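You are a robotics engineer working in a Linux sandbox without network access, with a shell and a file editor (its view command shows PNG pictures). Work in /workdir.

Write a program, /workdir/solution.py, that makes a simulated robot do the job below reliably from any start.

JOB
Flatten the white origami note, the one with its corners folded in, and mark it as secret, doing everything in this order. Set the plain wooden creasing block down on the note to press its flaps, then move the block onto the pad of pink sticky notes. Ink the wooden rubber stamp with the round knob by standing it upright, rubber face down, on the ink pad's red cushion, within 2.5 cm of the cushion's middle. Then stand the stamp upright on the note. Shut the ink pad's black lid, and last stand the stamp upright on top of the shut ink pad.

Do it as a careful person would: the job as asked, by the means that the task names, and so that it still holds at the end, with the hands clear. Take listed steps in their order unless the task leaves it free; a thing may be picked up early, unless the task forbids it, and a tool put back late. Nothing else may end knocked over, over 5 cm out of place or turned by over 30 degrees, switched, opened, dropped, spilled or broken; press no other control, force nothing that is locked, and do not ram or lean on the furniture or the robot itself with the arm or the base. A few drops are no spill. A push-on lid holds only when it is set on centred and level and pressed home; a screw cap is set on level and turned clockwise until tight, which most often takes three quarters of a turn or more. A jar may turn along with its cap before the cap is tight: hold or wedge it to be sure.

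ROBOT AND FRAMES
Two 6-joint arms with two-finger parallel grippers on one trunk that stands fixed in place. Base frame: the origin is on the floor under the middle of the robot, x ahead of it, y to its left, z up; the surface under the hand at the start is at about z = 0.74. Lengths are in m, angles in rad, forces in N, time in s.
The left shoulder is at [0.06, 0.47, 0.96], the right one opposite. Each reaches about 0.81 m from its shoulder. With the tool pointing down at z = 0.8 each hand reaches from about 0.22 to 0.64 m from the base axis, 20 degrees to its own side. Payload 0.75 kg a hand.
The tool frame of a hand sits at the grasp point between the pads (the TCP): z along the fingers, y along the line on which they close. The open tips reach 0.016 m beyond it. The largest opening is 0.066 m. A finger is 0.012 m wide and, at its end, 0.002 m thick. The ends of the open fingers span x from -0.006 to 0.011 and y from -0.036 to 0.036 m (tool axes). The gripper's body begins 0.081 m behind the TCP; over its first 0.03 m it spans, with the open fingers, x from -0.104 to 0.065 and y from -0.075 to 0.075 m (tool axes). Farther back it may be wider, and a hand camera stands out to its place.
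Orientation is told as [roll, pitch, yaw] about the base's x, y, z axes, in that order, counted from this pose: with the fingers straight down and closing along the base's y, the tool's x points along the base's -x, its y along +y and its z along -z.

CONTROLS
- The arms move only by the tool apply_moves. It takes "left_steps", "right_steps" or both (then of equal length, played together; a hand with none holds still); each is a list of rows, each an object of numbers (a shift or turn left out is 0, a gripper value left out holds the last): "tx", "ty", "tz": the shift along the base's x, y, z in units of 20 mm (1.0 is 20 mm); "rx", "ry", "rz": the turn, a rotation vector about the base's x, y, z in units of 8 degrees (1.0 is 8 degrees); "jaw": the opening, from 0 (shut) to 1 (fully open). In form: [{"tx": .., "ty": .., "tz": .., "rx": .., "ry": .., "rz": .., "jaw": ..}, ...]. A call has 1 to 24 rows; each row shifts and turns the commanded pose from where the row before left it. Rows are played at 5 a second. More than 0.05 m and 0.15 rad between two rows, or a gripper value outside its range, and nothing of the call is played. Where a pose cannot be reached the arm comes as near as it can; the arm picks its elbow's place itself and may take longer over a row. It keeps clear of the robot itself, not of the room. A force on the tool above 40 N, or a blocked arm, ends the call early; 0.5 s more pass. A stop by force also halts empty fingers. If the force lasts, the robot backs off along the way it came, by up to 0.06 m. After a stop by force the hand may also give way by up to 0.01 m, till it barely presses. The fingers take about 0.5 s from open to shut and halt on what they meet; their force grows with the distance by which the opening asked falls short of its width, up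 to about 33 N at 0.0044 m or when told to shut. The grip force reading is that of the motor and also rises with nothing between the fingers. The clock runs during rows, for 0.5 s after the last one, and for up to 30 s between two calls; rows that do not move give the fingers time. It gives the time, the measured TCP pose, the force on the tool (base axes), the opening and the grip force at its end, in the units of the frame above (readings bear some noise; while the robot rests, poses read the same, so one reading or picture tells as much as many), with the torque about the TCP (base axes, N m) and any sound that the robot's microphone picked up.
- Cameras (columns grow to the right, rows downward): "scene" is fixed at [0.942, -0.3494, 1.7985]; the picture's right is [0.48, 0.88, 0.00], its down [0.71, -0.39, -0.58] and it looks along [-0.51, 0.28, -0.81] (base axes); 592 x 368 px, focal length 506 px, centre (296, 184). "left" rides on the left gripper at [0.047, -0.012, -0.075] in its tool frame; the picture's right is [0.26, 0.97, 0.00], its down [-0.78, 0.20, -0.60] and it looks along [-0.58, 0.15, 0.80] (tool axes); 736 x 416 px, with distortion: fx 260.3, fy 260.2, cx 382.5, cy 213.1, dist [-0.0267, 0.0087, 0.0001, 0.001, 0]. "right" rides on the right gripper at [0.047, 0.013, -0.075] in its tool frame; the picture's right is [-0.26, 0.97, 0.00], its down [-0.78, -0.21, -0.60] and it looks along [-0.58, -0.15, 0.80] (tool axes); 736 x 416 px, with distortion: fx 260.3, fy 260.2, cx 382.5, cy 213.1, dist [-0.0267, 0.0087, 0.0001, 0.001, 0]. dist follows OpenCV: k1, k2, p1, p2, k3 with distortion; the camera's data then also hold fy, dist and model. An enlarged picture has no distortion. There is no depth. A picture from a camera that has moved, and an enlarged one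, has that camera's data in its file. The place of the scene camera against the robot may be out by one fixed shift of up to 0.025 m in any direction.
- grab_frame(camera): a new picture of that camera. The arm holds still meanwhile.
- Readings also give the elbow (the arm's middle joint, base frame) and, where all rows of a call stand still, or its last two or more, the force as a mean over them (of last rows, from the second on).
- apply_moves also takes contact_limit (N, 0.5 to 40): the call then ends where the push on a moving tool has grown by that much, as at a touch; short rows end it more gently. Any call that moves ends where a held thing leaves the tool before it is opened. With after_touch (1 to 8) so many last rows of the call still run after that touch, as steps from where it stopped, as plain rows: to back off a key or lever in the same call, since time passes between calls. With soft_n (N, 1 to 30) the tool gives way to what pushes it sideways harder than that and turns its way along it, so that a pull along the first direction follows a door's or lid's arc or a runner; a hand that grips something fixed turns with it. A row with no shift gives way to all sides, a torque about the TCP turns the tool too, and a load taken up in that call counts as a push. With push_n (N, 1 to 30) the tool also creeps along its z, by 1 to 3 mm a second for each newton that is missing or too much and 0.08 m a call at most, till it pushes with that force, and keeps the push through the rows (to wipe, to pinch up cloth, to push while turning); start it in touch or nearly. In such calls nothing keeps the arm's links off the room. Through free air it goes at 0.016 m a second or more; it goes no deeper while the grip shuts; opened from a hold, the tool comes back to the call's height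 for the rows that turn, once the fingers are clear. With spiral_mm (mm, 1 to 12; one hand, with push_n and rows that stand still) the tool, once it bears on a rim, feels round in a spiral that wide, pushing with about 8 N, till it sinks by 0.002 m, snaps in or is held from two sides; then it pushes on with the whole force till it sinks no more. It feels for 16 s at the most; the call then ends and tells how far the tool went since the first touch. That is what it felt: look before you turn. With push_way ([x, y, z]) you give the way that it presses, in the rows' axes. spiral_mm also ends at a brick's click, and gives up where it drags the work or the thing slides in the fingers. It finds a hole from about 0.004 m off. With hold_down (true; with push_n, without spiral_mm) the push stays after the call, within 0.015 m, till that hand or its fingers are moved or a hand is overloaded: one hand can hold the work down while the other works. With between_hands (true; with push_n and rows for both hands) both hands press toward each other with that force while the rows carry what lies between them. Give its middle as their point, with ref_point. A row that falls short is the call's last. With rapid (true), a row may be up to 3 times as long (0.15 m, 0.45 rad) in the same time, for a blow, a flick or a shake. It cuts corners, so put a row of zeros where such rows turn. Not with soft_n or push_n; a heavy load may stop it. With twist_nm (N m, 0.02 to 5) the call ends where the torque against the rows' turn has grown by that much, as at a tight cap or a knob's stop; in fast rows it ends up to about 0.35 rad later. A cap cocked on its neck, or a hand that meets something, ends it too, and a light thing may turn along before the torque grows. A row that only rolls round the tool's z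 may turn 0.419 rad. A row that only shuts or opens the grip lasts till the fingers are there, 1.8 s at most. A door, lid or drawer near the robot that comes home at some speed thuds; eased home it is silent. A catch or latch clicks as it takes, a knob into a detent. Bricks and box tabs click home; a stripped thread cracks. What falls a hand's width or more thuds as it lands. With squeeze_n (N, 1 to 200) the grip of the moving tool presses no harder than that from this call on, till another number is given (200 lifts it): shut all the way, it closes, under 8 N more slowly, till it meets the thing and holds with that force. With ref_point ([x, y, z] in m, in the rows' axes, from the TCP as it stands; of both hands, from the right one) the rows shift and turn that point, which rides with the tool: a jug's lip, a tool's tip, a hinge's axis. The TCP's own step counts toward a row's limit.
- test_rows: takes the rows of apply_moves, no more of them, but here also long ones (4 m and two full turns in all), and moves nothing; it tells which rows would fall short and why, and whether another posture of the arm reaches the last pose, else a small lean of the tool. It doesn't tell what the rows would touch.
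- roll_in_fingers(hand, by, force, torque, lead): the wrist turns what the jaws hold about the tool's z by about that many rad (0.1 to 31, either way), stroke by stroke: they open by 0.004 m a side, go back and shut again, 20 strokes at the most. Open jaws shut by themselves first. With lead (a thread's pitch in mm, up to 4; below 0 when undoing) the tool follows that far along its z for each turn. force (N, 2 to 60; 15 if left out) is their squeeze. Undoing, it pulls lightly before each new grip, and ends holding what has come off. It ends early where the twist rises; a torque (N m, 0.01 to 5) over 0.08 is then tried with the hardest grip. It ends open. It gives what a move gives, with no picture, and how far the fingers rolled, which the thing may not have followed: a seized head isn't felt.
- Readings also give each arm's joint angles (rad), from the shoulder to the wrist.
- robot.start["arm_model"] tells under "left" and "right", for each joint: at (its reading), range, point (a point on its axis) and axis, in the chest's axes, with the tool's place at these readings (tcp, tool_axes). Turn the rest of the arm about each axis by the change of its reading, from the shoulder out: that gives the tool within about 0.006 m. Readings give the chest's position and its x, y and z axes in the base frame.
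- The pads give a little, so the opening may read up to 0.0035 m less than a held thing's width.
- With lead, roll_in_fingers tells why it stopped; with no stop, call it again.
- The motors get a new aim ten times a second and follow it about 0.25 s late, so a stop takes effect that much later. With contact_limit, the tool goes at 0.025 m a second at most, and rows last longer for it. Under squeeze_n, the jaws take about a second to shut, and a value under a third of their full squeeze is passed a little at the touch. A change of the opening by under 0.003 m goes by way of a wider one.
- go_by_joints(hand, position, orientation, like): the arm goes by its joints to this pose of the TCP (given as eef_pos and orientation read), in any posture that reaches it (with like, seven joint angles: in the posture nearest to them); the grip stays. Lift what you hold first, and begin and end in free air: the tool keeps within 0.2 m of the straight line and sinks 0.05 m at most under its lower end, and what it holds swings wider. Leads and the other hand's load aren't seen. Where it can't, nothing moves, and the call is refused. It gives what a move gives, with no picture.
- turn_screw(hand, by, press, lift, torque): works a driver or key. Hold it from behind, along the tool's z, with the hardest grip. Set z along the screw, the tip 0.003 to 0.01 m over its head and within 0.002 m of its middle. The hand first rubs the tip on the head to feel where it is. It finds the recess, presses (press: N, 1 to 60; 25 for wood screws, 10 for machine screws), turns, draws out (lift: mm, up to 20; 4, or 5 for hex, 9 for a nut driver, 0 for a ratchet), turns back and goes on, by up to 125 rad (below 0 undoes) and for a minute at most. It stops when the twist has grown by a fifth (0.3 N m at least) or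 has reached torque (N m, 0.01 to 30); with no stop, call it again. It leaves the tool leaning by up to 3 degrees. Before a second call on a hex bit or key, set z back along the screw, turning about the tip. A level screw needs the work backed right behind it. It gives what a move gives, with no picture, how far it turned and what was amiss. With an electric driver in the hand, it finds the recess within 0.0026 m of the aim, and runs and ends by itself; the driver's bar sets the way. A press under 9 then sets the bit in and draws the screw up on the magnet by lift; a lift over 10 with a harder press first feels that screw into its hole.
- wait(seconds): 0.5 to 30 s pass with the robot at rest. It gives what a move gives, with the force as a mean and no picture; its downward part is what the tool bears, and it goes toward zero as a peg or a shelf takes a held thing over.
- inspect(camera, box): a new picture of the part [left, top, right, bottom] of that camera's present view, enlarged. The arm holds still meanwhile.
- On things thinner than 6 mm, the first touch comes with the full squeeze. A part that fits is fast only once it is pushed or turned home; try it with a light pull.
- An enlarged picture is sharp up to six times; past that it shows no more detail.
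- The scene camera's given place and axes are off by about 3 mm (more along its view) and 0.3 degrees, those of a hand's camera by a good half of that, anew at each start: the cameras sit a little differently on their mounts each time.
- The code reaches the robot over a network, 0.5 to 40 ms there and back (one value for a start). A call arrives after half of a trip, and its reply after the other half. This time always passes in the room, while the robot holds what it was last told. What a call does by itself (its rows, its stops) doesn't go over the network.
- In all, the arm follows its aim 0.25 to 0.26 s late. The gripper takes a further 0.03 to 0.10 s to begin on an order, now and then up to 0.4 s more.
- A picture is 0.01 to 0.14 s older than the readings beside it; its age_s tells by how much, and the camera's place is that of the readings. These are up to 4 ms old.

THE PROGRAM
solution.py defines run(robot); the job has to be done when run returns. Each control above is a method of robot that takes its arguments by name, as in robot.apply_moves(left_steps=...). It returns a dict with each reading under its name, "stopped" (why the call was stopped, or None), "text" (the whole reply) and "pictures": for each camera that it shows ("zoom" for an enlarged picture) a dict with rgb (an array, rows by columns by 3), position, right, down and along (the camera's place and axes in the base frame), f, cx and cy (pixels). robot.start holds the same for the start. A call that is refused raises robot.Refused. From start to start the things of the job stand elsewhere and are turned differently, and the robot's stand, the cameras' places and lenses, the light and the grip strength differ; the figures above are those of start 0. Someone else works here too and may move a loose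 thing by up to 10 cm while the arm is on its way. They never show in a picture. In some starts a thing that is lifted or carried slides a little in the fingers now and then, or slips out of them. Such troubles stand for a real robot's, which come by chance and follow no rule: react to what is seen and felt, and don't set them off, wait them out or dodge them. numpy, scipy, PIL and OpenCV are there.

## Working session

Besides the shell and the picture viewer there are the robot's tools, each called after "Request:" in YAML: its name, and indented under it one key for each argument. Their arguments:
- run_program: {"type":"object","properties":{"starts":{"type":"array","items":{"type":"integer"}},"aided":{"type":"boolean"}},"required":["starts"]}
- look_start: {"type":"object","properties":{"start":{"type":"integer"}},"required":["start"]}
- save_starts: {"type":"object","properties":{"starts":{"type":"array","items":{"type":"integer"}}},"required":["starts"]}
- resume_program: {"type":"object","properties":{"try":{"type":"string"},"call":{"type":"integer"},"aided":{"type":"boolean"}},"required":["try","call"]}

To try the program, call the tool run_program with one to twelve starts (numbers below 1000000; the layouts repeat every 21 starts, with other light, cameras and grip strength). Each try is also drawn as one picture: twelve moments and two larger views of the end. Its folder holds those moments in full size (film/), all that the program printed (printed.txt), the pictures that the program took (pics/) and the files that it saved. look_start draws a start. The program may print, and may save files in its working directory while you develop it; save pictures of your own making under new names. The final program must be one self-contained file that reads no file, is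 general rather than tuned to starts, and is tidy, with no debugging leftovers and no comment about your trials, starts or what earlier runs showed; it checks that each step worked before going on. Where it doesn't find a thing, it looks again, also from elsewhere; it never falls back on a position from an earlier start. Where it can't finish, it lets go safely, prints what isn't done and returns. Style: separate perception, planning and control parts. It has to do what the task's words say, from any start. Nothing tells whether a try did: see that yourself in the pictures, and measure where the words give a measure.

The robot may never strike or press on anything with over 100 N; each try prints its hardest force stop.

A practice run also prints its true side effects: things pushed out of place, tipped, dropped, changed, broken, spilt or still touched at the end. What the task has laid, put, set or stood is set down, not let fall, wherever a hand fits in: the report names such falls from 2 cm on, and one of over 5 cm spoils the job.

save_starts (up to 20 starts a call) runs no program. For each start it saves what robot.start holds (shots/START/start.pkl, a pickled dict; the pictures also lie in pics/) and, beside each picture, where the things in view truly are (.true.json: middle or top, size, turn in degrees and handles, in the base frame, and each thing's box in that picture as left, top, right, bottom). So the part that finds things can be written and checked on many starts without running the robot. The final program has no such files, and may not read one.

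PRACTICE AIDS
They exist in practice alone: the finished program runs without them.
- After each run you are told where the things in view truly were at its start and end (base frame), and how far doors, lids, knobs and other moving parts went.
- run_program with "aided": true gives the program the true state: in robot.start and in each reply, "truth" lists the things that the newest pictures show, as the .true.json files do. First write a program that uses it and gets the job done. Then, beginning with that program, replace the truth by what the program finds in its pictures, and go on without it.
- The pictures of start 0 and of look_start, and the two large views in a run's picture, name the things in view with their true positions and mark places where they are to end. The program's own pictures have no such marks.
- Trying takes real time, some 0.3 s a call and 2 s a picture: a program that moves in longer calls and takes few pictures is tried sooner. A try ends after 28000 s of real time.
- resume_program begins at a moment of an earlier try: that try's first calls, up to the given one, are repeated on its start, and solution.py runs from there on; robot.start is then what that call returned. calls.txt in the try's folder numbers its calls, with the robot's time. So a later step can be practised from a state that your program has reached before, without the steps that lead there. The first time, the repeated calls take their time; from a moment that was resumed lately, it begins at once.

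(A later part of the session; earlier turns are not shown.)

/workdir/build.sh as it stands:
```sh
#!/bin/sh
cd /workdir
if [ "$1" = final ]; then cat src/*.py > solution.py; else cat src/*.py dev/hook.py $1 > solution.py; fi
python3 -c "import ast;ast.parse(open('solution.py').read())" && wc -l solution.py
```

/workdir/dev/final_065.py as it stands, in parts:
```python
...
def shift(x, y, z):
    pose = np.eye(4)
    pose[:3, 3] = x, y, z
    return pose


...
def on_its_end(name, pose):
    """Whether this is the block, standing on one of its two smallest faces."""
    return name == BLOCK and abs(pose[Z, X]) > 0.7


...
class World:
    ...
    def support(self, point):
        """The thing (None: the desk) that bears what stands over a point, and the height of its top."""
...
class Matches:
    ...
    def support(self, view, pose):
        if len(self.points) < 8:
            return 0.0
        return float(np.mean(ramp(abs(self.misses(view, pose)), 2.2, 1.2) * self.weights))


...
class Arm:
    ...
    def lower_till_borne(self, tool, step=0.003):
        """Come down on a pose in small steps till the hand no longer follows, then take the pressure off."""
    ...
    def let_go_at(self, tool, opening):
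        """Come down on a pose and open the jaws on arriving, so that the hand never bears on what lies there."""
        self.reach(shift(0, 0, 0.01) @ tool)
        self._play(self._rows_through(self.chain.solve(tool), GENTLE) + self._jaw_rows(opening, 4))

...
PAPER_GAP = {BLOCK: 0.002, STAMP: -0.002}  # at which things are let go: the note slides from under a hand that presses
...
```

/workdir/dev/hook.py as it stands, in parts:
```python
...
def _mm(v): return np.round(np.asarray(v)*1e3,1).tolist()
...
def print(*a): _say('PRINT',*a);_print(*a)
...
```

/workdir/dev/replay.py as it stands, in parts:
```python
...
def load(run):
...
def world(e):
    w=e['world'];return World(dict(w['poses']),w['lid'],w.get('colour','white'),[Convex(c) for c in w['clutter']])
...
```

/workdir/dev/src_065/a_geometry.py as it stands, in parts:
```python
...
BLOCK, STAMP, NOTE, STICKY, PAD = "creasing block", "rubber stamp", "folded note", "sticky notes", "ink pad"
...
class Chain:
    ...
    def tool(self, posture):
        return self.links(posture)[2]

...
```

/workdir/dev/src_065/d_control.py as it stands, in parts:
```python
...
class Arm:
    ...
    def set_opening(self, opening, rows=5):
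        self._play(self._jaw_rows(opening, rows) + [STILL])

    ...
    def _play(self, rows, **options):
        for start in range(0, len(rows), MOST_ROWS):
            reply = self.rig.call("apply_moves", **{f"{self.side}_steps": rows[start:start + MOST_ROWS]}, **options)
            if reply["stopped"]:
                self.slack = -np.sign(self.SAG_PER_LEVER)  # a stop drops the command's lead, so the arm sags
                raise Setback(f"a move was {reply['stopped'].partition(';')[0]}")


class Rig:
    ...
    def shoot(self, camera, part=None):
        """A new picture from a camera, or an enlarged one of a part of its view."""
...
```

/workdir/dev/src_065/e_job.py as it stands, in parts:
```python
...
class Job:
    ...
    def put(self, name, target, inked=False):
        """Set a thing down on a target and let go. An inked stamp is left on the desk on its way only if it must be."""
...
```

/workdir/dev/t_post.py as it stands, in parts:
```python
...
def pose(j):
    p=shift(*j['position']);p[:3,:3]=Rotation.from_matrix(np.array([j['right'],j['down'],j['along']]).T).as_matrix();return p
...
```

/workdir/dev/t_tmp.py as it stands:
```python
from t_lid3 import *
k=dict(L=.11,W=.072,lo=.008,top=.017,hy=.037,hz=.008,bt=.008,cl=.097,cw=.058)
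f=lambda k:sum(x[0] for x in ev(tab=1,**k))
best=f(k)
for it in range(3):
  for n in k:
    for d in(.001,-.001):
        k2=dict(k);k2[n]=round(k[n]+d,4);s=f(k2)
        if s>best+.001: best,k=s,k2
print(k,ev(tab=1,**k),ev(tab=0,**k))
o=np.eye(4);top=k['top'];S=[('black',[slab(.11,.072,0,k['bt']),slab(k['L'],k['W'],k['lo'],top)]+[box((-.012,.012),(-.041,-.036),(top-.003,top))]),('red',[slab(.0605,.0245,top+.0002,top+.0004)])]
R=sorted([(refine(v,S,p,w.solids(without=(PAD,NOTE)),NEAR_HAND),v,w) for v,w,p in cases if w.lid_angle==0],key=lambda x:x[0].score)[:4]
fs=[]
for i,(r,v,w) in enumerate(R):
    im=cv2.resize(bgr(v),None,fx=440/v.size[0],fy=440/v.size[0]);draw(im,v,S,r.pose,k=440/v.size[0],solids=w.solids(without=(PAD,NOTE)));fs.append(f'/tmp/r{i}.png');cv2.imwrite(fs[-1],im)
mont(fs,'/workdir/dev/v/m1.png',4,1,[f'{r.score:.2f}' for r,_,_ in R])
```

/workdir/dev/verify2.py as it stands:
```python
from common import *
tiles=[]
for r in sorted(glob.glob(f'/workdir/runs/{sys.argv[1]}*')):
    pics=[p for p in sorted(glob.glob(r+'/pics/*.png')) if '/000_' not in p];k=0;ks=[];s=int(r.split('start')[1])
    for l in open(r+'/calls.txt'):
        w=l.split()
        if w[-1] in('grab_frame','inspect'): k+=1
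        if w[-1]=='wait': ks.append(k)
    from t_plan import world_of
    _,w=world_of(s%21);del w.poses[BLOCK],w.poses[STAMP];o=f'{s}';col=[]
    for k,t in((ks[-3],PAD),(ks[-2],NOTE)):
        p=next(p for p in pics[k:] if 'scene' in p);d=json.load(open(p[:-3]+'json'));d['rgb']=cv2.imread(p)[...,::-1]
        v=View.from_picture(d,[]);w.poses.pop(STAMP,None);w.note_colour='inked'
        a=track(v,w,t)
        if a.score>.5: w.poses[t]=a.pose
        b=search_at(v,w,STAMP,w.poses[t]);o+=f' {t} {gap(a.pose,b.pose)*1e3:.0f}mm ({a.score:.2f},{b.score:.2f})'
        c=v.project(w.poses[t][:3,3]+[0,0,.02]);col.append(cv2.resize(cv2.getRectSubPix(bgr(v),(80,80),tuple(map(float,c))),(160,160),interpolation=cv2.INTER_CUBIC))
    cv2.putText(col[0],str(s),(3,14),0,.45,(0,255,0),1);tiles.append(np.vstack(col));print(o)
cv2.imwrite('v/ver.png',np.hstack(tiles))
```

View /workdir/dev/v/ver0.png

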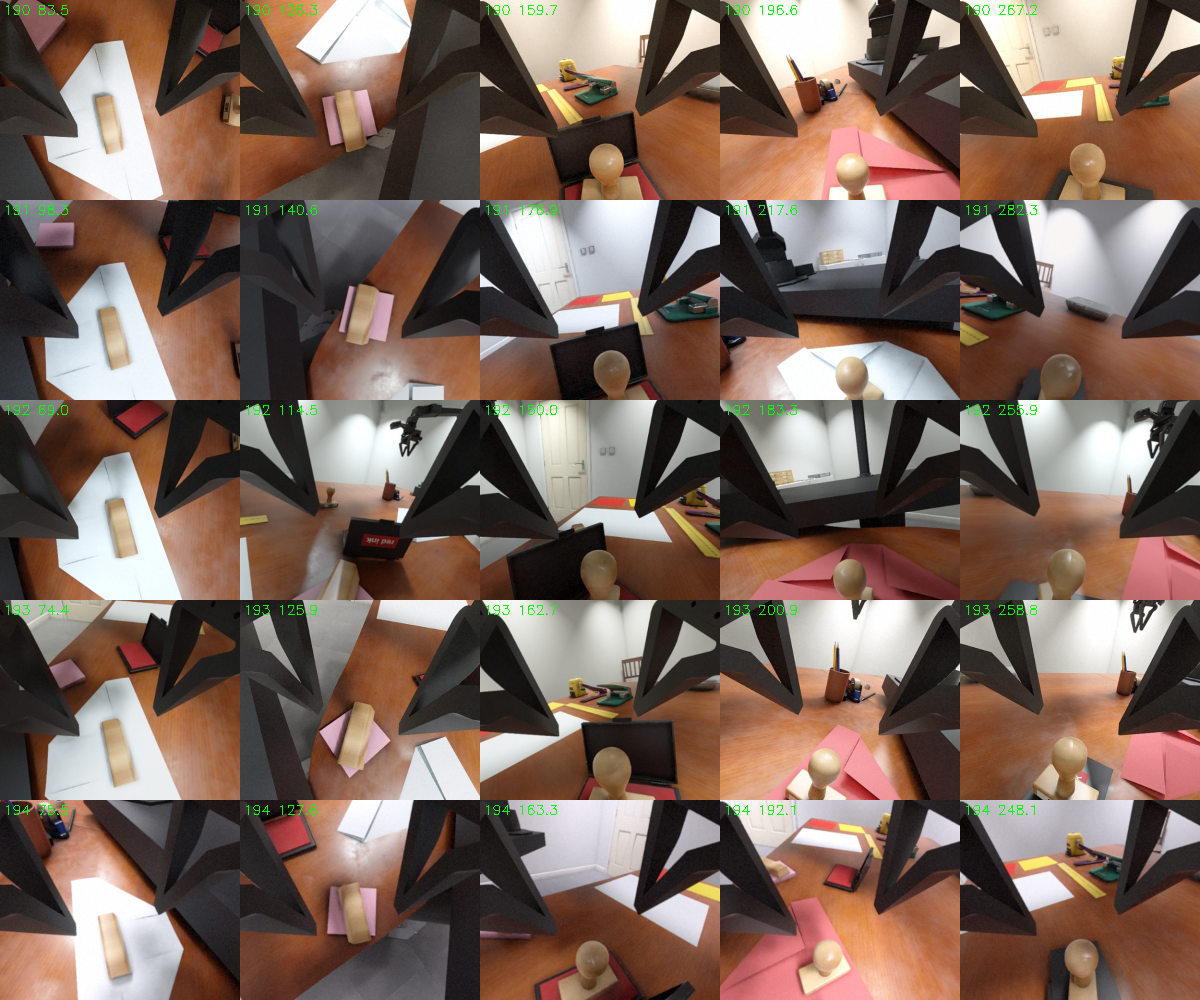

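View /workdir/dev/v/ver1.png

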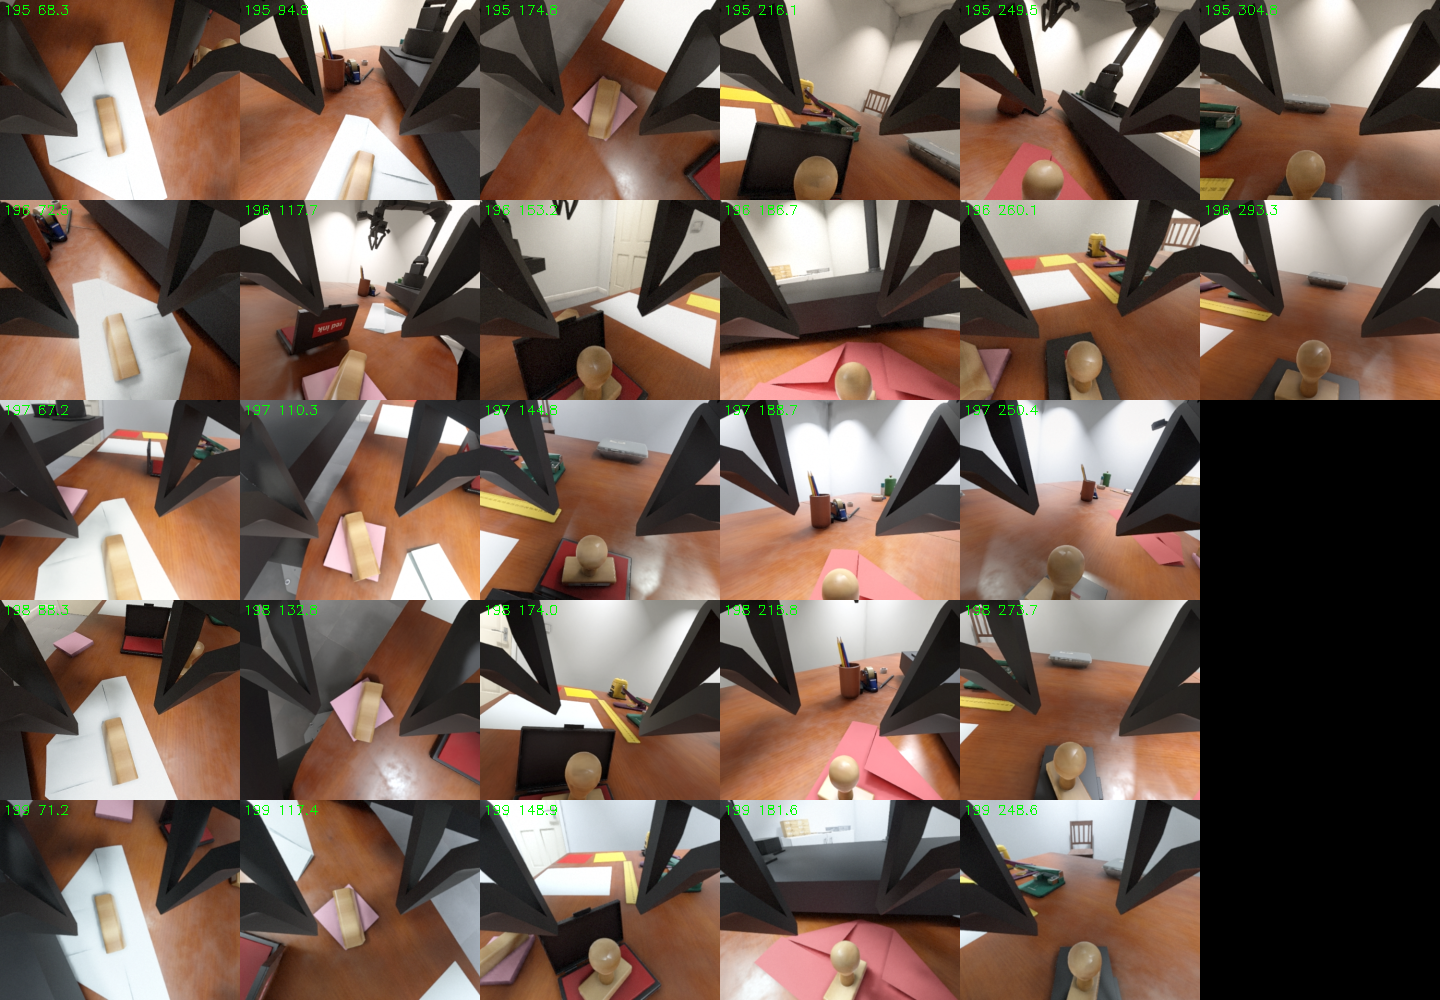

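View /workdir/dev/v/ver.png

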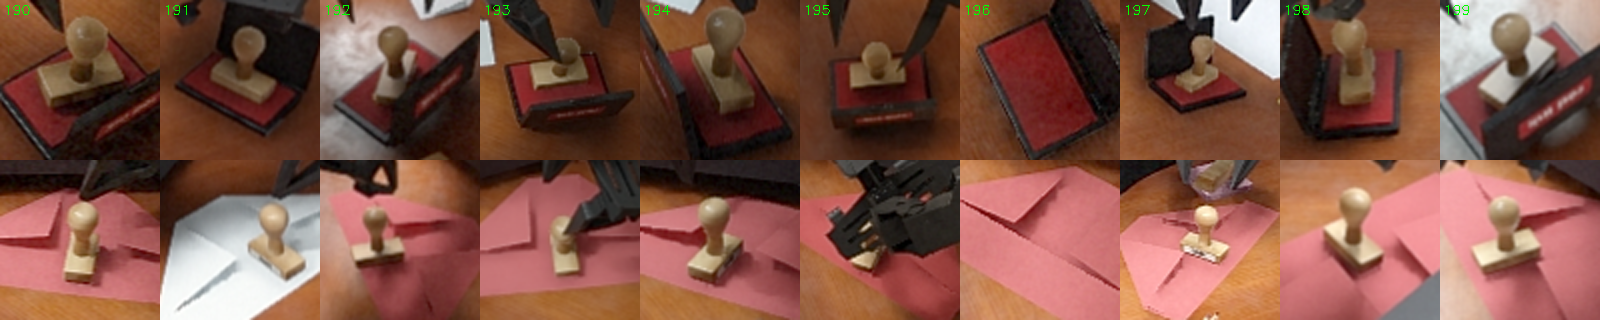

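View /workdir/dev/v/m1.png

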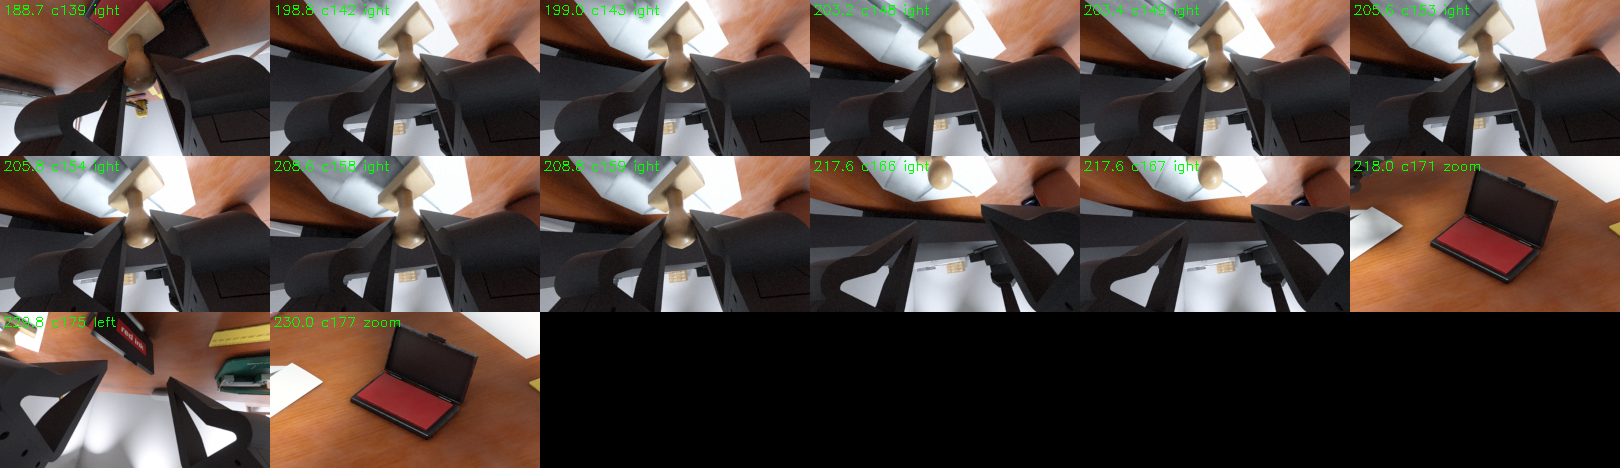

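```bash
cd /workdir/dev; export OPENBLAS_NUM_THREADS=1; sed 's/((ks\[-3\],PAD),(ks\[-2\],NOTE))/((ks[2],PAD),(ks[3],NOTE))/; s#v/ver.png#v/m2.png#' verify2.py > t_tmp.py; python3 t_tmp.py 065_start196; sed -n 140,165p ../runs/065_start191/calls.txt | awk '{printf "%s:%s:%s ",$1,$2,substr($4,1,5)}'; echo; cat dabs2.py; cat x_peel.py; grep -h -A2 "DAB" ../runs/05[0-4]*/trace.txt | cut -c1-130 | head -12
cd ..; cat > solution.py <<'E'
def run(robot):
    def look(tag):
        r = robot.grab_frame(camera="scene")
        t = {t["name"]: t for t in r["truth"]}
        n = t["folded note"]
        l, tp, rt, b = [int(v) for v in n["box"]] if "box" in n else (0, 0, 1, 1)
        print(tag, n["centre"], t.get("rubber stamp", {}).get("foot_top_z"), t.get("rubber stamp", {}).get("tilt"))
        robot.grab_frame(camera="right")
    look("start")
    for d in (0.036, 0.040, 0.044):
        r = robot.apply_moves(right_steps=[{"tz": -d / .02}, {"tz": 0.0}, {"tz": d / .02}], rapid=True)
        look((d, r["stopped"]))
E
```

```text
196 ink pad 6mm (0.85,0.84) folded note 27mm (0.81,0.79)
140:194.2:apply 141:198.8:apply 142:198.8:grab_ 143:199.0:grab_ 144:199.1:grab_ 145:200.5:apply 146:202.0:apply 147:203.2:apply 148:203.2:grab_ 149:203.4:grab_ 150:203.4:grab_ 151:204.4:apply 152:205.5:apply 153:205.6:grab_ 154:205.8:grab_ 155:205.8:grab_ 156:207.4:apply 157:208.6:apply 158:208.6:grab_ 159:208.8:grab_ 160:208.8:grab_ 161:210.8:apply 162:213.2:apply 163:214.7:apply 164:216.0:apply 165:217.6:wait 
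from common import *
import os
out=[]
for r in sorted(glob.glob('/workdir/runs/0[2-4]*/log.pkl')):
    if '046_' in r or not os.path.exists(r[:-7]+'trace.txt'): continue
    D=pickle.load(open(r,'rb'));L=[e for e in D['log'] if e['kind']=='call']
    und=[l.split('[(')[-1].split(',')[0] for l in open(r[:-7]+'trace.txt') if 'DAB' in l]
    I=[i for i,e in enumerate(L) if e['args'].get('rapid') and NOTE in e['truth']]
    if not I or not und: continue
    e=L[min(I[-1]+3,len(L)-1)];n=true_pose(L[I[-1]-1]['truth'][NOTE]);s=true_pose(e['truth'][STAMP]);rel=inv(n)@s
    out.append((rel[1,3],r.split('/')[-2],[x for x in L[I[0]]['args'] if 'steps' in x][0][0],np.round(rel[:2,3]*1e3).astype(int).tolist(),'h',int(np.degrees(np.arctan2(rel[1,0],rel[0,0]))%180),'tilt',e['truth'][STAMP]['tilt'],'n',len(I),und[-1][:5]))
for o in sorted(out): print(*o[1:])
_steps=Job.steps
def _s(s):
    s.world.note_colour='inked'
    if s.rig.robot.start['clock']>250: s.world.lid_angle=0.0
    return [_steps(s)[i] for i in (0,6)]
Job.steps=_s
_wrap(Planner,'hold_down',lambda r,c,s,*a:_say('PIN',None if r[0] is None else (_mm(carry(inv(s.world.poses[NOTE]),r[0][:3,3])),np.round(r[0][:3,2],2))))
 204.3 c155 p68 DAB true underside [(-5.3, 2)]
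 205.4 c156 p68 MOVED folded note [-3.0, 4.0] apply_moves
 205.4 c157 p69    find_in_hand (69, 'left') stamp 0.98 (s0.93 f0.81 v0.71) err [-4.2, -5.6, 0.8] yaw -1 lean 1/2  d [-0.3, 0.9, -
--
 207.2 c162 p73 DAB true underside [(-9.8, 2)]
 208.3 c164 p74    find_in_hand (74, 'left') stamp 0.99 (s0.93 f0.81 v0.71) err [-4.4, -4.6, 0.8] yaw -1 lean 2/2  d [0.1, -0.9, 0
 208.3 c166 p76    track (75, 'left')  note 0.27 (s0.96 f0.86 v0.17) err [-5.6, -6.5, 0.9] yaw 4 lean 0/None   UNSURE
--
 211.4 c170 p78 DAB true underside [(-13.0, 3)]
 212.6 c171 p78 MOVED folded note [-4.5, 4.0] apply_moves
 212.6 c172 p79    find_in_hand (79, 'left') stamp 0.84 (s0.79 f0.66 v0.76) err [-5.4, -11.2, 1.0] yaw -0 lean 4/1  d [-0.5, 0.1, 
--
```

Request:
resume_program:
  try: "065_start191"
  call: 159
  aided: true

```text
start 191: the program ran to its end; ended at 212 s after 11 calls; force stops 0; side effects: stamp is still touched; picture: runs/066_start191/film.png
truly, at the start (base frame, m): creasing block middle [0.508, -0.272, 0.752], turned 65.0 degrees; folded note middle [0.283, -0.1, 0.744], its own corners [[0.296, -0.068, 0.761], [0.279, -0.134, 0.76], [0.257, -0.237, 0.752], [0.327, 0.033, 0.751]], 58% lying open; sticky notes middle [0.28, 0.154, 0.745], turned 67.0 degrees; rubber stamp middle [0.446, -0.241, 0.777], turned -135.0 degrees; ink pad middle [0.532, -0.008, 0.746], turned -21.0 degrees; ink pad lid middle [0.55, 0.038, 0.784], turned to 100.1 degrees (shut 0.0, open 178.0); pencil middle [0.366, -0.381, 0.827], turned -134.0 degrees; colored pencil middle [0.361, -0.387, 0.826], turned -135.0 degrees; colored pencil middle [0.355, -0.393, 0.827], turned -136.0 degrees; pencil pot middle [0.348, -0.374, 0.788], turned -135.0 degrees; eraser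 middle [0.319, -0.407, 0.749], turned -79.0 degrees; tape spool middle [0.298, -0.455, 0.784], turned -65.0 degrees; tape roll middle [0.296, -0.451, 0.783], turned -65.0 degrees; tape dispenser middle [0.297, -0.455, 0.768], turned -65.0 degrees; pen cap middle [0.251, -0.45, 0.745], turned 157.0 degrees
truly, at the end (base frame, m): creasing block middle [0.274, 0.153, 0.762], turned 67.0 degrees; folded note middle [0.313, -0.098, 0.743], its own corners [[0.332, -0.069, 0.761], [0.303, -0.131, 0.76], [0.261, -0.228, 0.751], [0.381, 0.024, 0.75]], 58% lying open; sticky notes middle [0.28, 0.154, 0.745], turned 67.0 degrees; rubber stamp middle [0.303, -0.107, 0.797], turned -22.0 degrees; ink pad middle [0.531, -0.009, 0.746], turned -21.0 degrees; ink pad lid middle [0.549, 0.038, 0.784], turned to 100.3 degrees (shut 0.0, open 178.0); pencil pot middle [0.348, -0.374, 0.788], turned -135.0 degrees; pencil middle [0.366, -0.381, 0.827], turned -134.0 degrees; colored pencil middle [0.361, -0.387, 0.826], turned -135.0 degrees; colored pencil middle [0.355, -0.393, 0.827], turned -136.0 degrees; eraser middle [0.319, -0.407, 0.749], turned -79.0 degrees; tape roll middle [0.296, -0.451, 0.783], turned -65.0 degrees; tape spool middle [0.298, -0.455, 0.784], turned -65.0 degrees; tape dispenser middle [0.297, -0.455, 0.768], turned -65.0 degrees; pen cap middle [0.251, -0.45, 0.745], turned 157.0 degrees; letter sheet middle [0.633, 0.322, 0.74], its own corners [[0.601, 0.495, 0.74], [0.457, 0.335, 0.74], [0.664, 0.148, 0.74], [0.809, 0.308, 0.74]], 100% lying open
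truly, parts that move: ink pad lid turns from 0 (shut) to 178 (open) degrees: 100.1 at the start, 100.1 to 100.3 on the way, 100.3 at the end; crayon case lid turns from 0 (shut) to 115 (open) degrees: -0 at the start, -0 to -0 on the way, -0 at the end; hole punch lever turns from 0 (shut) to 27 (open) degrees: -0 at the start, -0 to -0 on the way, -0 at the end
start [0.313, -0.098, 0.743] [0.761, 0.836] 1
(0.036, None) [0.313, -0.098, 0.743] [0.759, 0.834] 2
(0.04, None) [0.313, -0.098, 0.743] [0.759, 0.834] 2
(0.044, None) [0.313, -0.098, 0.743] [0.759, 0.834] 2
```

```bash
cd /workdir; ./build.sh final; python3 - <<'E'
import glob,cv2,numpy as np
p=[x for x in sorted(glob.glob('runs/066_start191/pics/*right.png'))];print(p)
cv2.imwrite('dev/v/m1.png',np.hstack([cv2.resize(cv2.imread(x)[::-1,::-1],(330,186)) for x in p[-4:]]))
E
```

```text
1991 solution.py
['runs/066_start191/pics/185_right.png', 'runs/066_start191/pics/187_right.png', 'runs/066_start191/pics/190_right.png', 'runs/066_start191/pics/193_right.png', 'runs/066_start191/pics/196_right.png']
```

View /workdir/dev/v/m1.png

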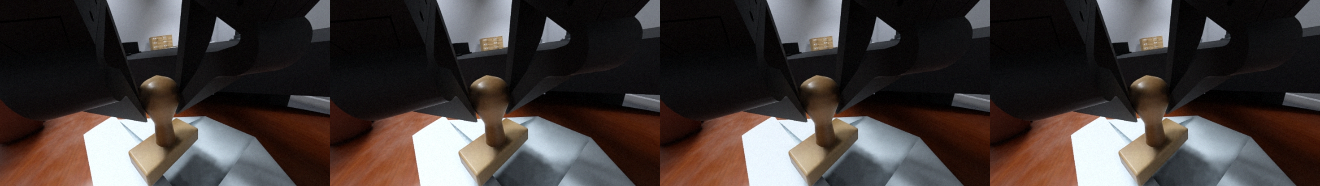

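```bash
cd /workdir; cat > solution.py <<'E'
def run(robot):
    def look(tag):
        t = {t["name"]: t for t in robot.grab_frame(camera="scene")["truth"]}
        rgb = robot.grab_frame(camera="right")["pictures"]["right"]["rgb"]
        print(tag, t["folded note"]["centre"], t.get("rubber stamp", {}).get("foot_top_z"),
              t.get("rubber stamp", {}).get("tilt"), rgb[20:80, 220:280].mean((0, 1)).round())
    look("start")
    for d in (0.048, 0.051, 0.054, 0.057, 0.060, 0.063):
        r = robot.apply_moves(right_steps=[{"tz": -d / .02}, {"tz": 0.0}, {"tz": d / .02}], rapid=True)
        look((d, r["stopped"]))
        if r["stopped"]:
            break
E
```

```text
(no output)
```

Request:
resume_program:
  try: "065_start191"
  call: 159
  aided: true

```text
start 191: the program ran to its end; ended at 216 s after 20 calls; force stops 0; side effects: stamp is still touched; picture: runs/067_start191/film.png
truly, at the start (base frame, m): creasing block middle [0.508, -0.272, 0.752], turned 65.0 degrees; folded note middle [0.283, -0.1, 0.744], its own corners [[0.296, -0.068, 0.761], [0.279, -0.134, 0.76], [0.257, -0.237, 0.752], [0.327, 0.033, 0.751]], 58% lying open; sticky notes middle [0.28, 0.154, 0.745], turned 67.0 degrees; rubber stamp middle [0.446, -0.241, 0.777], turned -135.0 degrees; ink pad middle [0.532, -0.008, 0.746], turned -21.0 degrees; ink pad lid middle [0.55, 0.038, 0.784], turned to 100.1 degrees (shut 0.0, open 178.0); pencil middle [0.366, -0.381, 0.827], turned -134.0 degrees; colored pencil middle [0.361, -0.387, 0.826], turned -135.0 degrees; colored pencil middle [0.355, -0.393, 0.827], turned -136.0 degrees; pencil pot middle [0.348, -0.374, 0.788], turned -135.0 degrees; eraser middle [0.319, -0.407, 0.749],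 turned -79.0 degrees; tape spool middle [0.298, -0.455, 0.784], turned -65.0 degrees; tape roll middle [0.296, -0.451, 0.783], turned -65.0 degrees; tape dispenser middle [0.297, -0.455, 0.768], turned -65.0 degrees; pen cap middle [0.251, -0.45, 0.745], turned 157.0 degrees
truly, at the end (base frame, m): creasing block middle [0.274, 0.153, 0.762], turned 67.0 degrees; folded note middle [0.309, -0.115, 0.763], its own corners [[0.331, -0.089, 0.781], [0.295, -0.149, 0.777], [0.246, -0.241, 0.756], [0.385, -0.001, 0.768]], 57% lying open; sticky notes middle [0.28, 0.154, 0.745], turned 67.0 degrees; rubber stamp middle [0.303, -0.105, 0.8], turned -22.0 degrees; ink pad middle [0.531, -0.009, 0.746], turned -21.0 degrees; ink pad lid middle [0.549, 0.038, 0.784], turned to 100.3 degrees (shut 0.0, open 178.0); pencil pot middle [0.348, -0.374, 0.788], turned -135.0 degrees; pencil middle [0.366, -0.381, 0.827], turned -134.0 degrees; colored pencil middle [0.361, -0.387, 0.826], turned -135.0 degrees; colored pencil middle [0.355, -0.393, 0.827], turned -136.0 degrees; eraser middle [0.319, -0.407, 0.749], turned -79.0 degrees; tape roll middle [0.296, -0.451, 0.783], turned -65.0 degrees; tape spool middle [0.298, -0.455, 0.784], turned -65.0 degrees; tape dispenser middle [0.297, -0.455, 0.768], turned -65.0 degrees; pen cap middle [0.251, -0.45, 0.745], turned 157.0 degrees; letter sheet middle [0.633, 0.322, 0.74], its own corners [[0.601, 0.495, 0.74], [0.457, 0.335, 0.74], [0.664, 0.148, 0.74], [0.809, 0.308, 0.74]], 100% lying open
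truly, parts that move: ink pad lid turns from 0 (shut) to 178 (open) degrees: 100.1 at the start, 100.1 to 100.3 on the way, 100.3 at the end
start [0.313, -0.098, 0.743] [0.761, 0.836] 1 [120. 132. 141.]
(0.048, None) [0.313, -0.099, 0.743] [0.76, 0.835] 2 [115. 126. 135.]
(0.051, None) [0.313, -0.099, 0.743] [0.759, 0.835] 2 [121. 134. 143.]
(0.054, None) [0.311, -0.101, 0.743] [0.759, 0.835] 3 [107. 118. 127.]
(0.057, None) [0.311, -0.113, 0.76] [0.76, 0.836] 3 [147. 160. 171.]
(0.06, None) [0.311, -0.112, 0.761] [0.761, 0.837] 3 [152. 166. 177.]
(0.063, None) [0.31, -0.115, 0.762] [0.761, 0.837] 3 [143. 156. 166.]
```

```bash
cd /workdir; sed -i 's/    look("start")/    look("start")\n    robot.apply_moves(right_steps=[{"tx": 0.3, "rz": 0.0}] * 4)\n    look("moved")/; s/(0.048, 0.051, 0.054, 0.057, 0.060, 0.063)/(0.040, 0.044, 0.048, 0.051, 0.054, 0.057)/; s/t.get("rubber stamp", {}).get("foot_top_z")/t.get("rubber stamp", {}).get("centre")/' solution.py; cd dev; OPENBLAS_NUM_THREADS=1 python3 dabs2.py 2>&1 | awk '{print $1,$3,$4,"h",$6,"n",$10,$11}' | sed 's/_start/s/' | paste - - - | head -30; sed -n 112,124p ../runs/065_start191/calls.txt | awk '{printf "%s:%s ",$1,$2}'
```

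```text
027s73 [2, -46] h 100 n 2 -12.1	047s63 [18, -22] h 4 n 5 -10.2	047s105 [5, -21] h 0 n 5 -9.3
047s60 [-5, -21] h 172 n 5 -12.1	047s88 [-1, -18] h 175 n 7 -15.9	047s137 [15, -18] h 171 n 7 -13.0
024s66 [3, -17] h 85 n 2 -18.6	024s70 [-1, -13] h 88 n 1 -16.4	024s63 [0, -7] h 91 n 6 -39.6
024s69 [6, -6] h 89 n 3 -26.4	024s68 [0, -4] h 89 n 1 -14.9	041s90 [5, -4] h 93 n 1 -20.8
023s52 [-1, -4] h 88 n 1 -10.9	037s90 [16, -3] h 89 n 5 -33.1	027s75 [-4, -3] h 89 n 1 -15.7
041s105 [-2, -3] h 76 n 3 -44.5	024s64 [-2, -3] h 91 n 2 -24.4	037s86 [4, -3] h 90 n 3 -23.3
041s60 [1, -3] h 87 n 4 -32.5	037s89 [0, -2] h 88 n 2 -19.6	023s56 [6, -2] h 92 n 6 -28.9
041s130 [8, -1] h 91 n 1 -26.8	037s85 [-3, -1] h 89 n 2 -18.9	023s58 [6, -1] h 92 n 8 -42.7
037s105 [3, -1] h 93 n 6 -42.9	037s84 [2, -1] h 75 n 4 -29.8	041s58 [7, 0] h 91 n 2 -39.6
023s62 [25, 0] h 90 n 7 -31.4	024s65 [7, 0] h 90 n 3 -26.3	024s67 [2, 1] h 89 n 3 -27.5
024s83 [-5, 2] h 90 n 4 -26.3	041s126 [1, 2] h 90 n 1 -27.4	027s72 [3, 2] h 89 n 2 -18.6
023s61 [4, 3] h 90 n 7 -30.2	037s88 [8, 3] h 91 n 5 -37.3	023s59 [2, 5] h 90 n 6 -27.1
037s121 [6, 5] h 107 n 2 -26.0	023s60 [-15, 6] h 88 n 5 -25.5	037s87 [-17, 8] h 93 n 3 -23.0
026s66 [-10, 9] h 90 n 3 -23.2		
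112:164.8 113:164.9 114:164.9 115:166.4 116:167.9 117:168.9 118:169.8 119:170.5 120:172.7 121:174.0 122:175.3 123:176.9 124:176.9 
```

Request:
resume_program:
  try: "065_start191"
  call: 159
  aided: true

```text
start 191: the program ran to its end; ended at 218 s after 23 calls; force stops 0; side effects: note was pushed out of place; stamp is still touched; picture: runs/068_start191/film.png
truly, at the start (base frame, m): creasing block middle [0.508, -0.272, 0.752], turned 65.0 degrees; folded note middle [0.283, -0.1, 0.744], its own corners [[0.296, -0.068, 0.761], [0.279, -0.134, 0.76], [0.257, -0.237, 0.752], [0.327, 0.033, 0.751]], 58% lying open; sticky notes middle [0.28, 0.154, 0.745], turned 67.0 degrees; rubber stamp middle [0.446, -0.241, 0.777], turned -135.0 degrees; ink pad middle [0.532, -0.008, 0.746], turned -21.0 degrees; ink pad lid middle [0.55, 0.038, 0.784], turned to 100.1 degrees (shut 0.0, open 178.0); pencil middle [0.366, -0.381, 0.827], turned -134.0 degrees; colored pencil middle [0.361, -0.387, 0.826], turned -135.0 degrees; colored pencil middle [0.355, -0.393, 0.827], turned -136.0 degrees; pencil pot middle [0.348, -0.374, 0.788], turned -135.0 degrees; eraser middle [0.319, -0.407, 0.749], turned -79.0 degrees; tape spool middle [0.298, -0.455, 0.784], turned -65.0 degrees; tape roll middle [0.296, -0.451, 0.783], turned -65.0 degrees; tape dispenser middle [0.297, -0.455, 0.768], turned -65.0 degrees; pen cap middle [0.251, -0.45, 0.745], turned 157.0 degrees
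truly, at the end (base frame, m): creasing block middle [0.274, 0.153, 0.762], turned 67.0 degrees; folded note middle [0.322, -0.131, 0.751], its own corners [[0.34, -0.097, 0.777], [0.311, -0.163, 0.761], [0.265, -0.258, 0.765], [0.391, -0.012, 0.766]], 58% lying open; sticky notes middle [0.28, 0.154, 0.745], turned 67.0 degrees; rubber stamp middle [0.326, -0.106, 0.797], turned -22.0 degrees; ink pad middle [0.531, -0.009, 0.746], turned -21.0 degrees; ink pad lid middle [0.549, 0.038, 0.784], turned to 100.3 degrees (shut 0.0, open 178.0); pencil pot middle [0.348, -0.374, 0.788], turned -135.0 degrees; pencil middle [0.366, -0.381, 0.827], turned -134.0 degrees; colored pencil middle [0.361, -0.387, 0.826], turned -135.0 degrees; colored pencil middle [0.355, -0.393, 0.827], turned -136.0 degrees; eraser middle [0.319, -0.407, 0.749], turned -79.0 degrees; tape roll middle [0.296, -0.451, 0.783], turned -65.0 degrees; tape spool middle [0.298, -0.455, 0.784], turned -65.0 degrees; tape dispenser middle [0.297, -0.455, 0.768], turned -65.0 degrees; pen cap middle [0.251, -0.45, 0.745], turned 157.0 degrees; letter sheet middle [0.633, 0.322, 0.74], its own corners [[0.601, 0.495, 0.74], [0.457, 0.335, 0.74], [0.664, 0.148, 0.74], [0.809, 0.308, 0.74]], 100% lying open
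truly, parts that move: ink pad lid turns from 0 (shut) to 178 (open) degrees: 100.1 at the start, 100.1 to 100.3 on the way, 100.3 at the end
start [0.313, -0.098, 0.743] [0.307, -0.105, 0.798] 1 [120. 132. 141.]
moved [0.313, -0.098, 0.743] [0.33, -0.1, 0.815] 0 [142. 155. 165.]
(0.04, None) [0.313, -0.098, 0.743] [0.326, -0.105, 0.795] 2 [136. 149. 159.]
(0.044, None) [0.313, -0.098, 0.743] [0.325, -0.106, 0.795] 2 [120. 132. 141.]
(0.048, None) [0.309, -0.105, 0.743] [0.326, -0.104, 0.796] 2 [118. 129. 138.]
(0.051, None) [0.312, -0.117, 0.749] [0.327, -0.103, 0.797] 1 [120. 131. 140.]
(0.054, None) [0.321, -0.127, 0.75] [0.327, -0.104, 0.796] 2 [120. 130. 140.]
(0.057, None) [0.322, -0.131, 0.751] [0.326, -0.106, 0.796] 3 [108. 117. 125.]
```

```bash
cd /workdir; cat > dev/x_ink.py <<'E'
_steps=Job.steps
def _press(s):
    a=s.arms['right']
    def show(tag):
        s.rig.shoot('right');print(tag,_mm(a.tool[2,3]),s.rig.readings['right_contact_force'],_T[STAMP]['foot_top_z'],_T[STAMP]['tilt'],_T[PAD]['foot_top_z'])
    show('start')
    for k in range(2):
        a._play([{'tz':-.125}]);show(k)
    a._play([{'tz':.5}]);show('relief');a.set_opening(0.056);show('open')
def _s(s):
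    st=_steps(s)
    return [st[0],('mark',lambda:s.put(STAMP,NOTE,inked=True)),('say',lambda:print(s.world.note_colour))]
Job.steps=_s
_init=Job.__init__
def _i(s,r): _init(s,r);_press(s)
Job.__init__=_i
E
./build.sh dev/x_ink.py
```

```text
2093 solution.py
```

Request:
resume_program:
  try: "065_start191"
  call: 118
  aided: true

```text
start 191: the program ran to its end; ended at 277 s after 74 calls; force stops 0; side effects: none; picture: runs/069_start191/film.png
truly, at the start (base frame, m): creasing block middle [0.508, -0.272, 0.752], turned 65.0 degrees; folded note middle [0.283, -0.1, 0.744], its own corners [[0.296, -0.068, 0.761], [0.279, -0.134, 0.76], [0.257, -0.237, 0.752], [0.327, 0.033, 0.751]], 58% lying open; sticky notes middle [0.28, 0.154, 0.745], turned 67.0 degrees; rubber stamp middle [0.446, -0.241, 0.777], turned -135.0 degrees; ink pad middle [0.532, -0.008, 0.746], turned -21.0 degrees; ink pad lid middle [0.55, 0.038, 0.784], turned to 100.1 degrees (shut 0.0, open 178.0); pencil middle [0.366, -0.381, 0.827], turned -134.0 degrees; colored pencil middle [0.361, -0.387, 0.826], turned -135.0 degrees; colored pencil middle [0.355, -0.393, 0.827], turned -136.0 degrees; pencil pot middle [0.348, -0.374, 0.788], turned -135.0 degrees; eraser middle [0.319, -0.407, 0.749], turned -79.0 degrees; tape spool middle [0.298, -0.455, 0.784], turned -65.0 degrees; tape roll middle [0.296, -0.451, 0.783], turned -65.0 degrees; tape dispenser middle [0.297, -0.455, 0.768], turned -65.0 degrees; pen cap middle [0.251, -0.45, 0.745], turned 157.0 degrees
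truly, at the end (base frame, m): creasing block middle [0.274, 0.153, 0.762], turned 67.0 degrees; folded note middle [0.297, -0.098, 0.743], its own corners [[0.312, -0.067, 0.761], [0.291, -0.132, 0.76], [0.262, -0.233, 0.747], [0.347, 0.033, 0.746]], 58% lying open; sticky notes middle [0.28, 0.154, 0.745], turned 67.0 degrees; rubber stamp middle [0.319, -0.101, 0.778], turned -17.0 degrees; ink pad middle [0.532, -0.008, 0.746], turned -21.0 degrees; ink pad lid middle [0.55, 0.038, 0.784], turned to 100.1 degrees (shut 0.0, open 178.0); used-up tape core middle [0.237, -0.619, 0.749], turned -135.0 degrees; tape spool middle [0.298, -0.455, 0.784], turned -65.0 degrees; tape roll middle [0.296, -0.451, 0.783], turned -65.0 degrees; tape dispenser middle [0.297, -0.455, 0.768], turned -65.0 degrees; colored pencil middle [0.355, -0.393, 0.827], turned -136.0 degrees; colored pencil middle [0.361, -0.387, 0.826], turned -135.0 degrees; pen cap middle [0.251, -0.45, 0.745], turned 157.0 degrees; pencil middle [0.366, -0.381, 0.827], turned -134.0 degrees; eraser middle [0.319, -0.407, 0.749], turned -79.0 degrees; pencil pot middle [0.348, -0.374, 0.788], turned -135.0 degrees
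truly, parts that move: ink pad lid turns from 0 (shut) to 178 (open) degrees: 100.1 at the start, 100.1 to 100.1 on the way, 100.1 at the end; crayon case lid turns from 0 (shut) to 115 (open) degrees: -0 at the start, -0 to -0 on the way, -0 at the end; hole punch lever turns from 0 (shut) to 27 (open) degrees: -0 at the start, -0 to -0 on the way, -0 at the end
start 819.2 [-4.1, -4.0, 5.2] [0.76, 0.835] 2 [0.74, 0.753]
0 817.4 [-0.4, -0.3, 4.7] [0.758, 0.834] 2 [0.74, 0.753]
1 814.1 [-0.4, 0.5, 4.9] [0.755, 0.831] 2 [0.74, 0.753]
relief 811.6 [4.7, 3.2, -2.0] [0.754, 0.829] 1 [0.74, 0.753]
open 812.3 [-1.7, -1.5, -1.1] [0.753, 0.827] 0 [0.74, 0.753]
inked
```

```bash
cd /workdir; ./build.sh final; cd dev; cat > borne.py <<'E'
import pickle,glob,sys,re,numpy as np
rows=[]
for r in sorted(sum((glob.glob(f'/workdir/runs/{p}*/log.pkl') for p in sys.argv[1:]),[])):
    L=[e for e in pickle.load(open(r,'rb'))['log'] if e['kind']=='call']
    B=[eval(l.split('borne at')[1]) for l in open(r[:-7]+'trace.txt') if 'borne at' in l]
    groups,cur=[],[]
    for e in L:
        if e.get('ctx')=='lower': cur.append(e)
        elif cur: groups.append(cur);cur=[]
    if len(groups)!=len(B): continue
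    for g,b in zip(groups,B):
        s='left' if 'left_steps' in g[0]['args'] else 'right'
        z=np.array([e['reply'][s+'_eef_pos'][2] for e in g])*1e3;F=np.array([e['reply'][s+'_contact_force'] for e in g])
        rows.append((z[-2]-z[-1]+b[2],r.split('/')[-2],g[0]['reply'][s+'_opening'],np.round(z-z[-1]+b[2],1)[:-1],F[:-1,2],np.linalg.norm(F[-2]),(F[-2,2]-F[-3,2])/3))
held=[x for x in rows if x[2]>.01]
for tag,R in(('held',held),('empty',[x for x in rows if x[2]<=.01])):
    print(tag,len(R))
    if R:
        for n,i in(('z',0),('|F|',5),('N/mm',6)): print(' ',n,np.percentile([x[i] for x in R],[0,5,25,50,75,95,100]).round(1))
        print('  Fz',np.percentile([x[4][-1] for x in R],[0,5,25,50,75,95,100]).round(1))
for x in sorted(held,key=lambda x:-x[0])[:10]: print(x[1],x[3].tolist(),x[4].tolist())
print()
for x in sorted(held,key=lambda x:x[4][-1])[:6]: print(x[1],x[3].tolist(),x[4].tolist())
E
python3 borne.py 03 04 05 06
```

```text
1991 solution.pyTraceback (most recent call last):
  File "/workdir/dev/borne.py", line 13, in <module>
    z=np.array([e['reply'][s+'_eef_pos'][2] for e in g])*1e3;F=np.array([e['reply'][s+'_contact_force'] for e in g])
                ~~~~~~~~~~^^^^^^^^^^^^^^
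KeyError: 'right_eef_pos'
```

```bash
cd /workdir/dev; sed -i "s/        s='left' if/        if any(e['control']!='apply_moves' for e in g): continue\n        s='left' if/" borne.py; python3 borne.py 03 04 05 06
```

```text
held 106
  z [-12.8  -8.6  -3.1  -1.6  -0.2   1.8   4.6]
  |F| [ 5.6  6.7  9.8 13.7 18.5 23.8 28. ]
  N/mm [-0.5 -0.1  0.2  0.5  1.   1.3  1.9]
  Fz [ 3.5  6.   7.7  9.1 11.1 15.3 22.6]
empty 23
  z [-2.3 -1.7  0.4  1.8  3.2  5.2  7.3]
  |F| [ 8.5 10.2 12.8 15.9 20.6 22.2 25.1]
  N/mm [-0.2  0.   0.2  0.5  0.9  1.7  2.6]
  Fz [ 7.2  7.6  8.8 10.1 11.6 18.8 19.9]
051_start143 [8.9, 4.9, 4.8, 4.8, 4.6] [8.8, 7.3, 10.0, 10.4, 12.3]
046_start143 [10.1, 4.8, 4.8, 4.2, 4.1] [8.8, 8.7, 7.8, 11.2, 11.2]
037_start121 [11.6, 8.6, 4.0, 3.9, 3.6, 3.5] [4.6, 6.3, 8.0, 5.6, 8.6, 11.9]
049_start143 [7.7, 3.7, 3.4, 3.0] [3.9, 5.7, 6.1, 9.3]
037_start89 [9.3, 4.6, 2.7, 2.6] [3.6, 4.4, 6.0, 6.3]
052_start143 [10.0, 2.3, 2.1, 2.1, 1.8] [5.2, 4.6, 6.8, 7.0, 9.2]
054_start63 [10.2, 4.6, 3.1, 2.0, 1.8] [4.5, 4.5, 6.4, 7.6, 10.2]
036_start72 [8.3, 2.8, 2.1, 1.5] [5.0, 5.9, 8.7, 11.3]
047_start63 [9.7, 3.8, 1.2, 1.4, 1.4] [5.5, 7.2, 8.2, 6.5, 7.7]
051_start137 [9.6, 5.5, 2.2, 1.6, 1.4] [4.8, 5.4, 4.6, 6.4, 7.9]

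041_start130 [9.2, 3.4, 1.8, 1.4] [4.9, 4.8, 4.1, 3.5]
037_start121 [9.3, 1.2, -1.8, -1.6] [2.9, 3.7, 3.7, 5.2]
039_start52 [10.1, 1.3, -0.4, -0.4] [4.7, 5.6, 5.2, 5.7]
037_start89 [11.9, 6.8, 0.5, -1.0, -1.7] [4.7, 2.9, 4.7, 5.4, 5.8]
047_start105 [11.2, 10.0, 2.6, -0.3, -2.5, -2.6] [4.1, -10.6, 6.2, 7.0, 5.8, 5.8]
051_start143 [10.1, 1.4, -1.6, -2.0, -2.4] [5.3, 4.8, 5.6, 6.4, 6.0]
```

```bash
cd /workdir; python3 - <<'E'
import sys
sys.path.insert(0,'dev'); from ed import Ed
with Ed('d') as e:
    e.r('''STILL = {"tz": 0.0}
''','''STILL = {"tz": 0.0}
LIGHT_PRESS, FIRM_PRESS = 0.004, 0.009  # by which the command goes on once the hand is borne
MOST_FORCE = 28.0  # N
''')
    e.r('''    def holds_something(self):''','''    @property
    def force(self):
        return norm(self.rig.readings[f"{self.side}_contact_force"])

    def holds_something(self):''')
    e.r('def lower_till_borne(self, tool, step=0.003):','def lower_till_borne(self, tool, press=LIGHT_PRESS, step=0.003):')
    e.r('''        for _ in range(10):
            height = self.tool[Z, 3]''','''        for _ in range(12):
            height = self.tool[Z, 3]''')
    e.r('''            if sunk < 0.5 * step and surplus > (0.004 if height < tool[Z, 3] + step else 0.007):
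''','''            wanted = press if height < tool[Z, 3] + step else 0.013  # higher up, friction may be all that holds it
            if sunk < 0.5 * step and (surplus > wanted or self.force > MOST_FORCE):
''')
with Ed('e') as e:
    e.r('''        if self.world.support(pose[:3, 3])[0] == NOTE:
            load.arm.let_go_at(shift(0, 0, PAPER_GAP[load.name]) @ pose @ load.grasp, opening)
        elif on_its_end(load.name, pose):  # it may not bear the hand, as the fingers can slide down it
            load.arm.let_go_at(shift(0, 0, -0.005) @ pose @ load.grasp, opening)
        else:
            load.arm.lower_till_borne(pose @ load.grasp)
''','''        tool, support = pose @ load.grasp, self.world.support(pose[:3, 3])[0]
        if support == NOTE:
            load.arm.let_go_at(shift(0, 0, PAPER_GAP[load.name]) @ tool, opening)
        elif on_its_end(load.name, pose):  # it may not bear the hand, as the fingers can slide down it
            load.arm.let_go_at(shift(0, 0, -0.005) @ tool, opening)
        else:
            inking = load.name == STAMP and support == PAD and self.world.lid_angle > 0
            load.arm.lower_till_borne(tool, FIRM_PRESS if inking else LIGHT_PRESS)
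''')
E
./build.sh final; awk 'length>120' solution.py; python3 -c "import solution"; rm -rf __pycache__; diff dev/final_065.py solution.py | grep -c '^[<>]'; cp solution.py dev/final_070.py; cp -r src dev/src_070
```

```text
2000 solution.py
23
```

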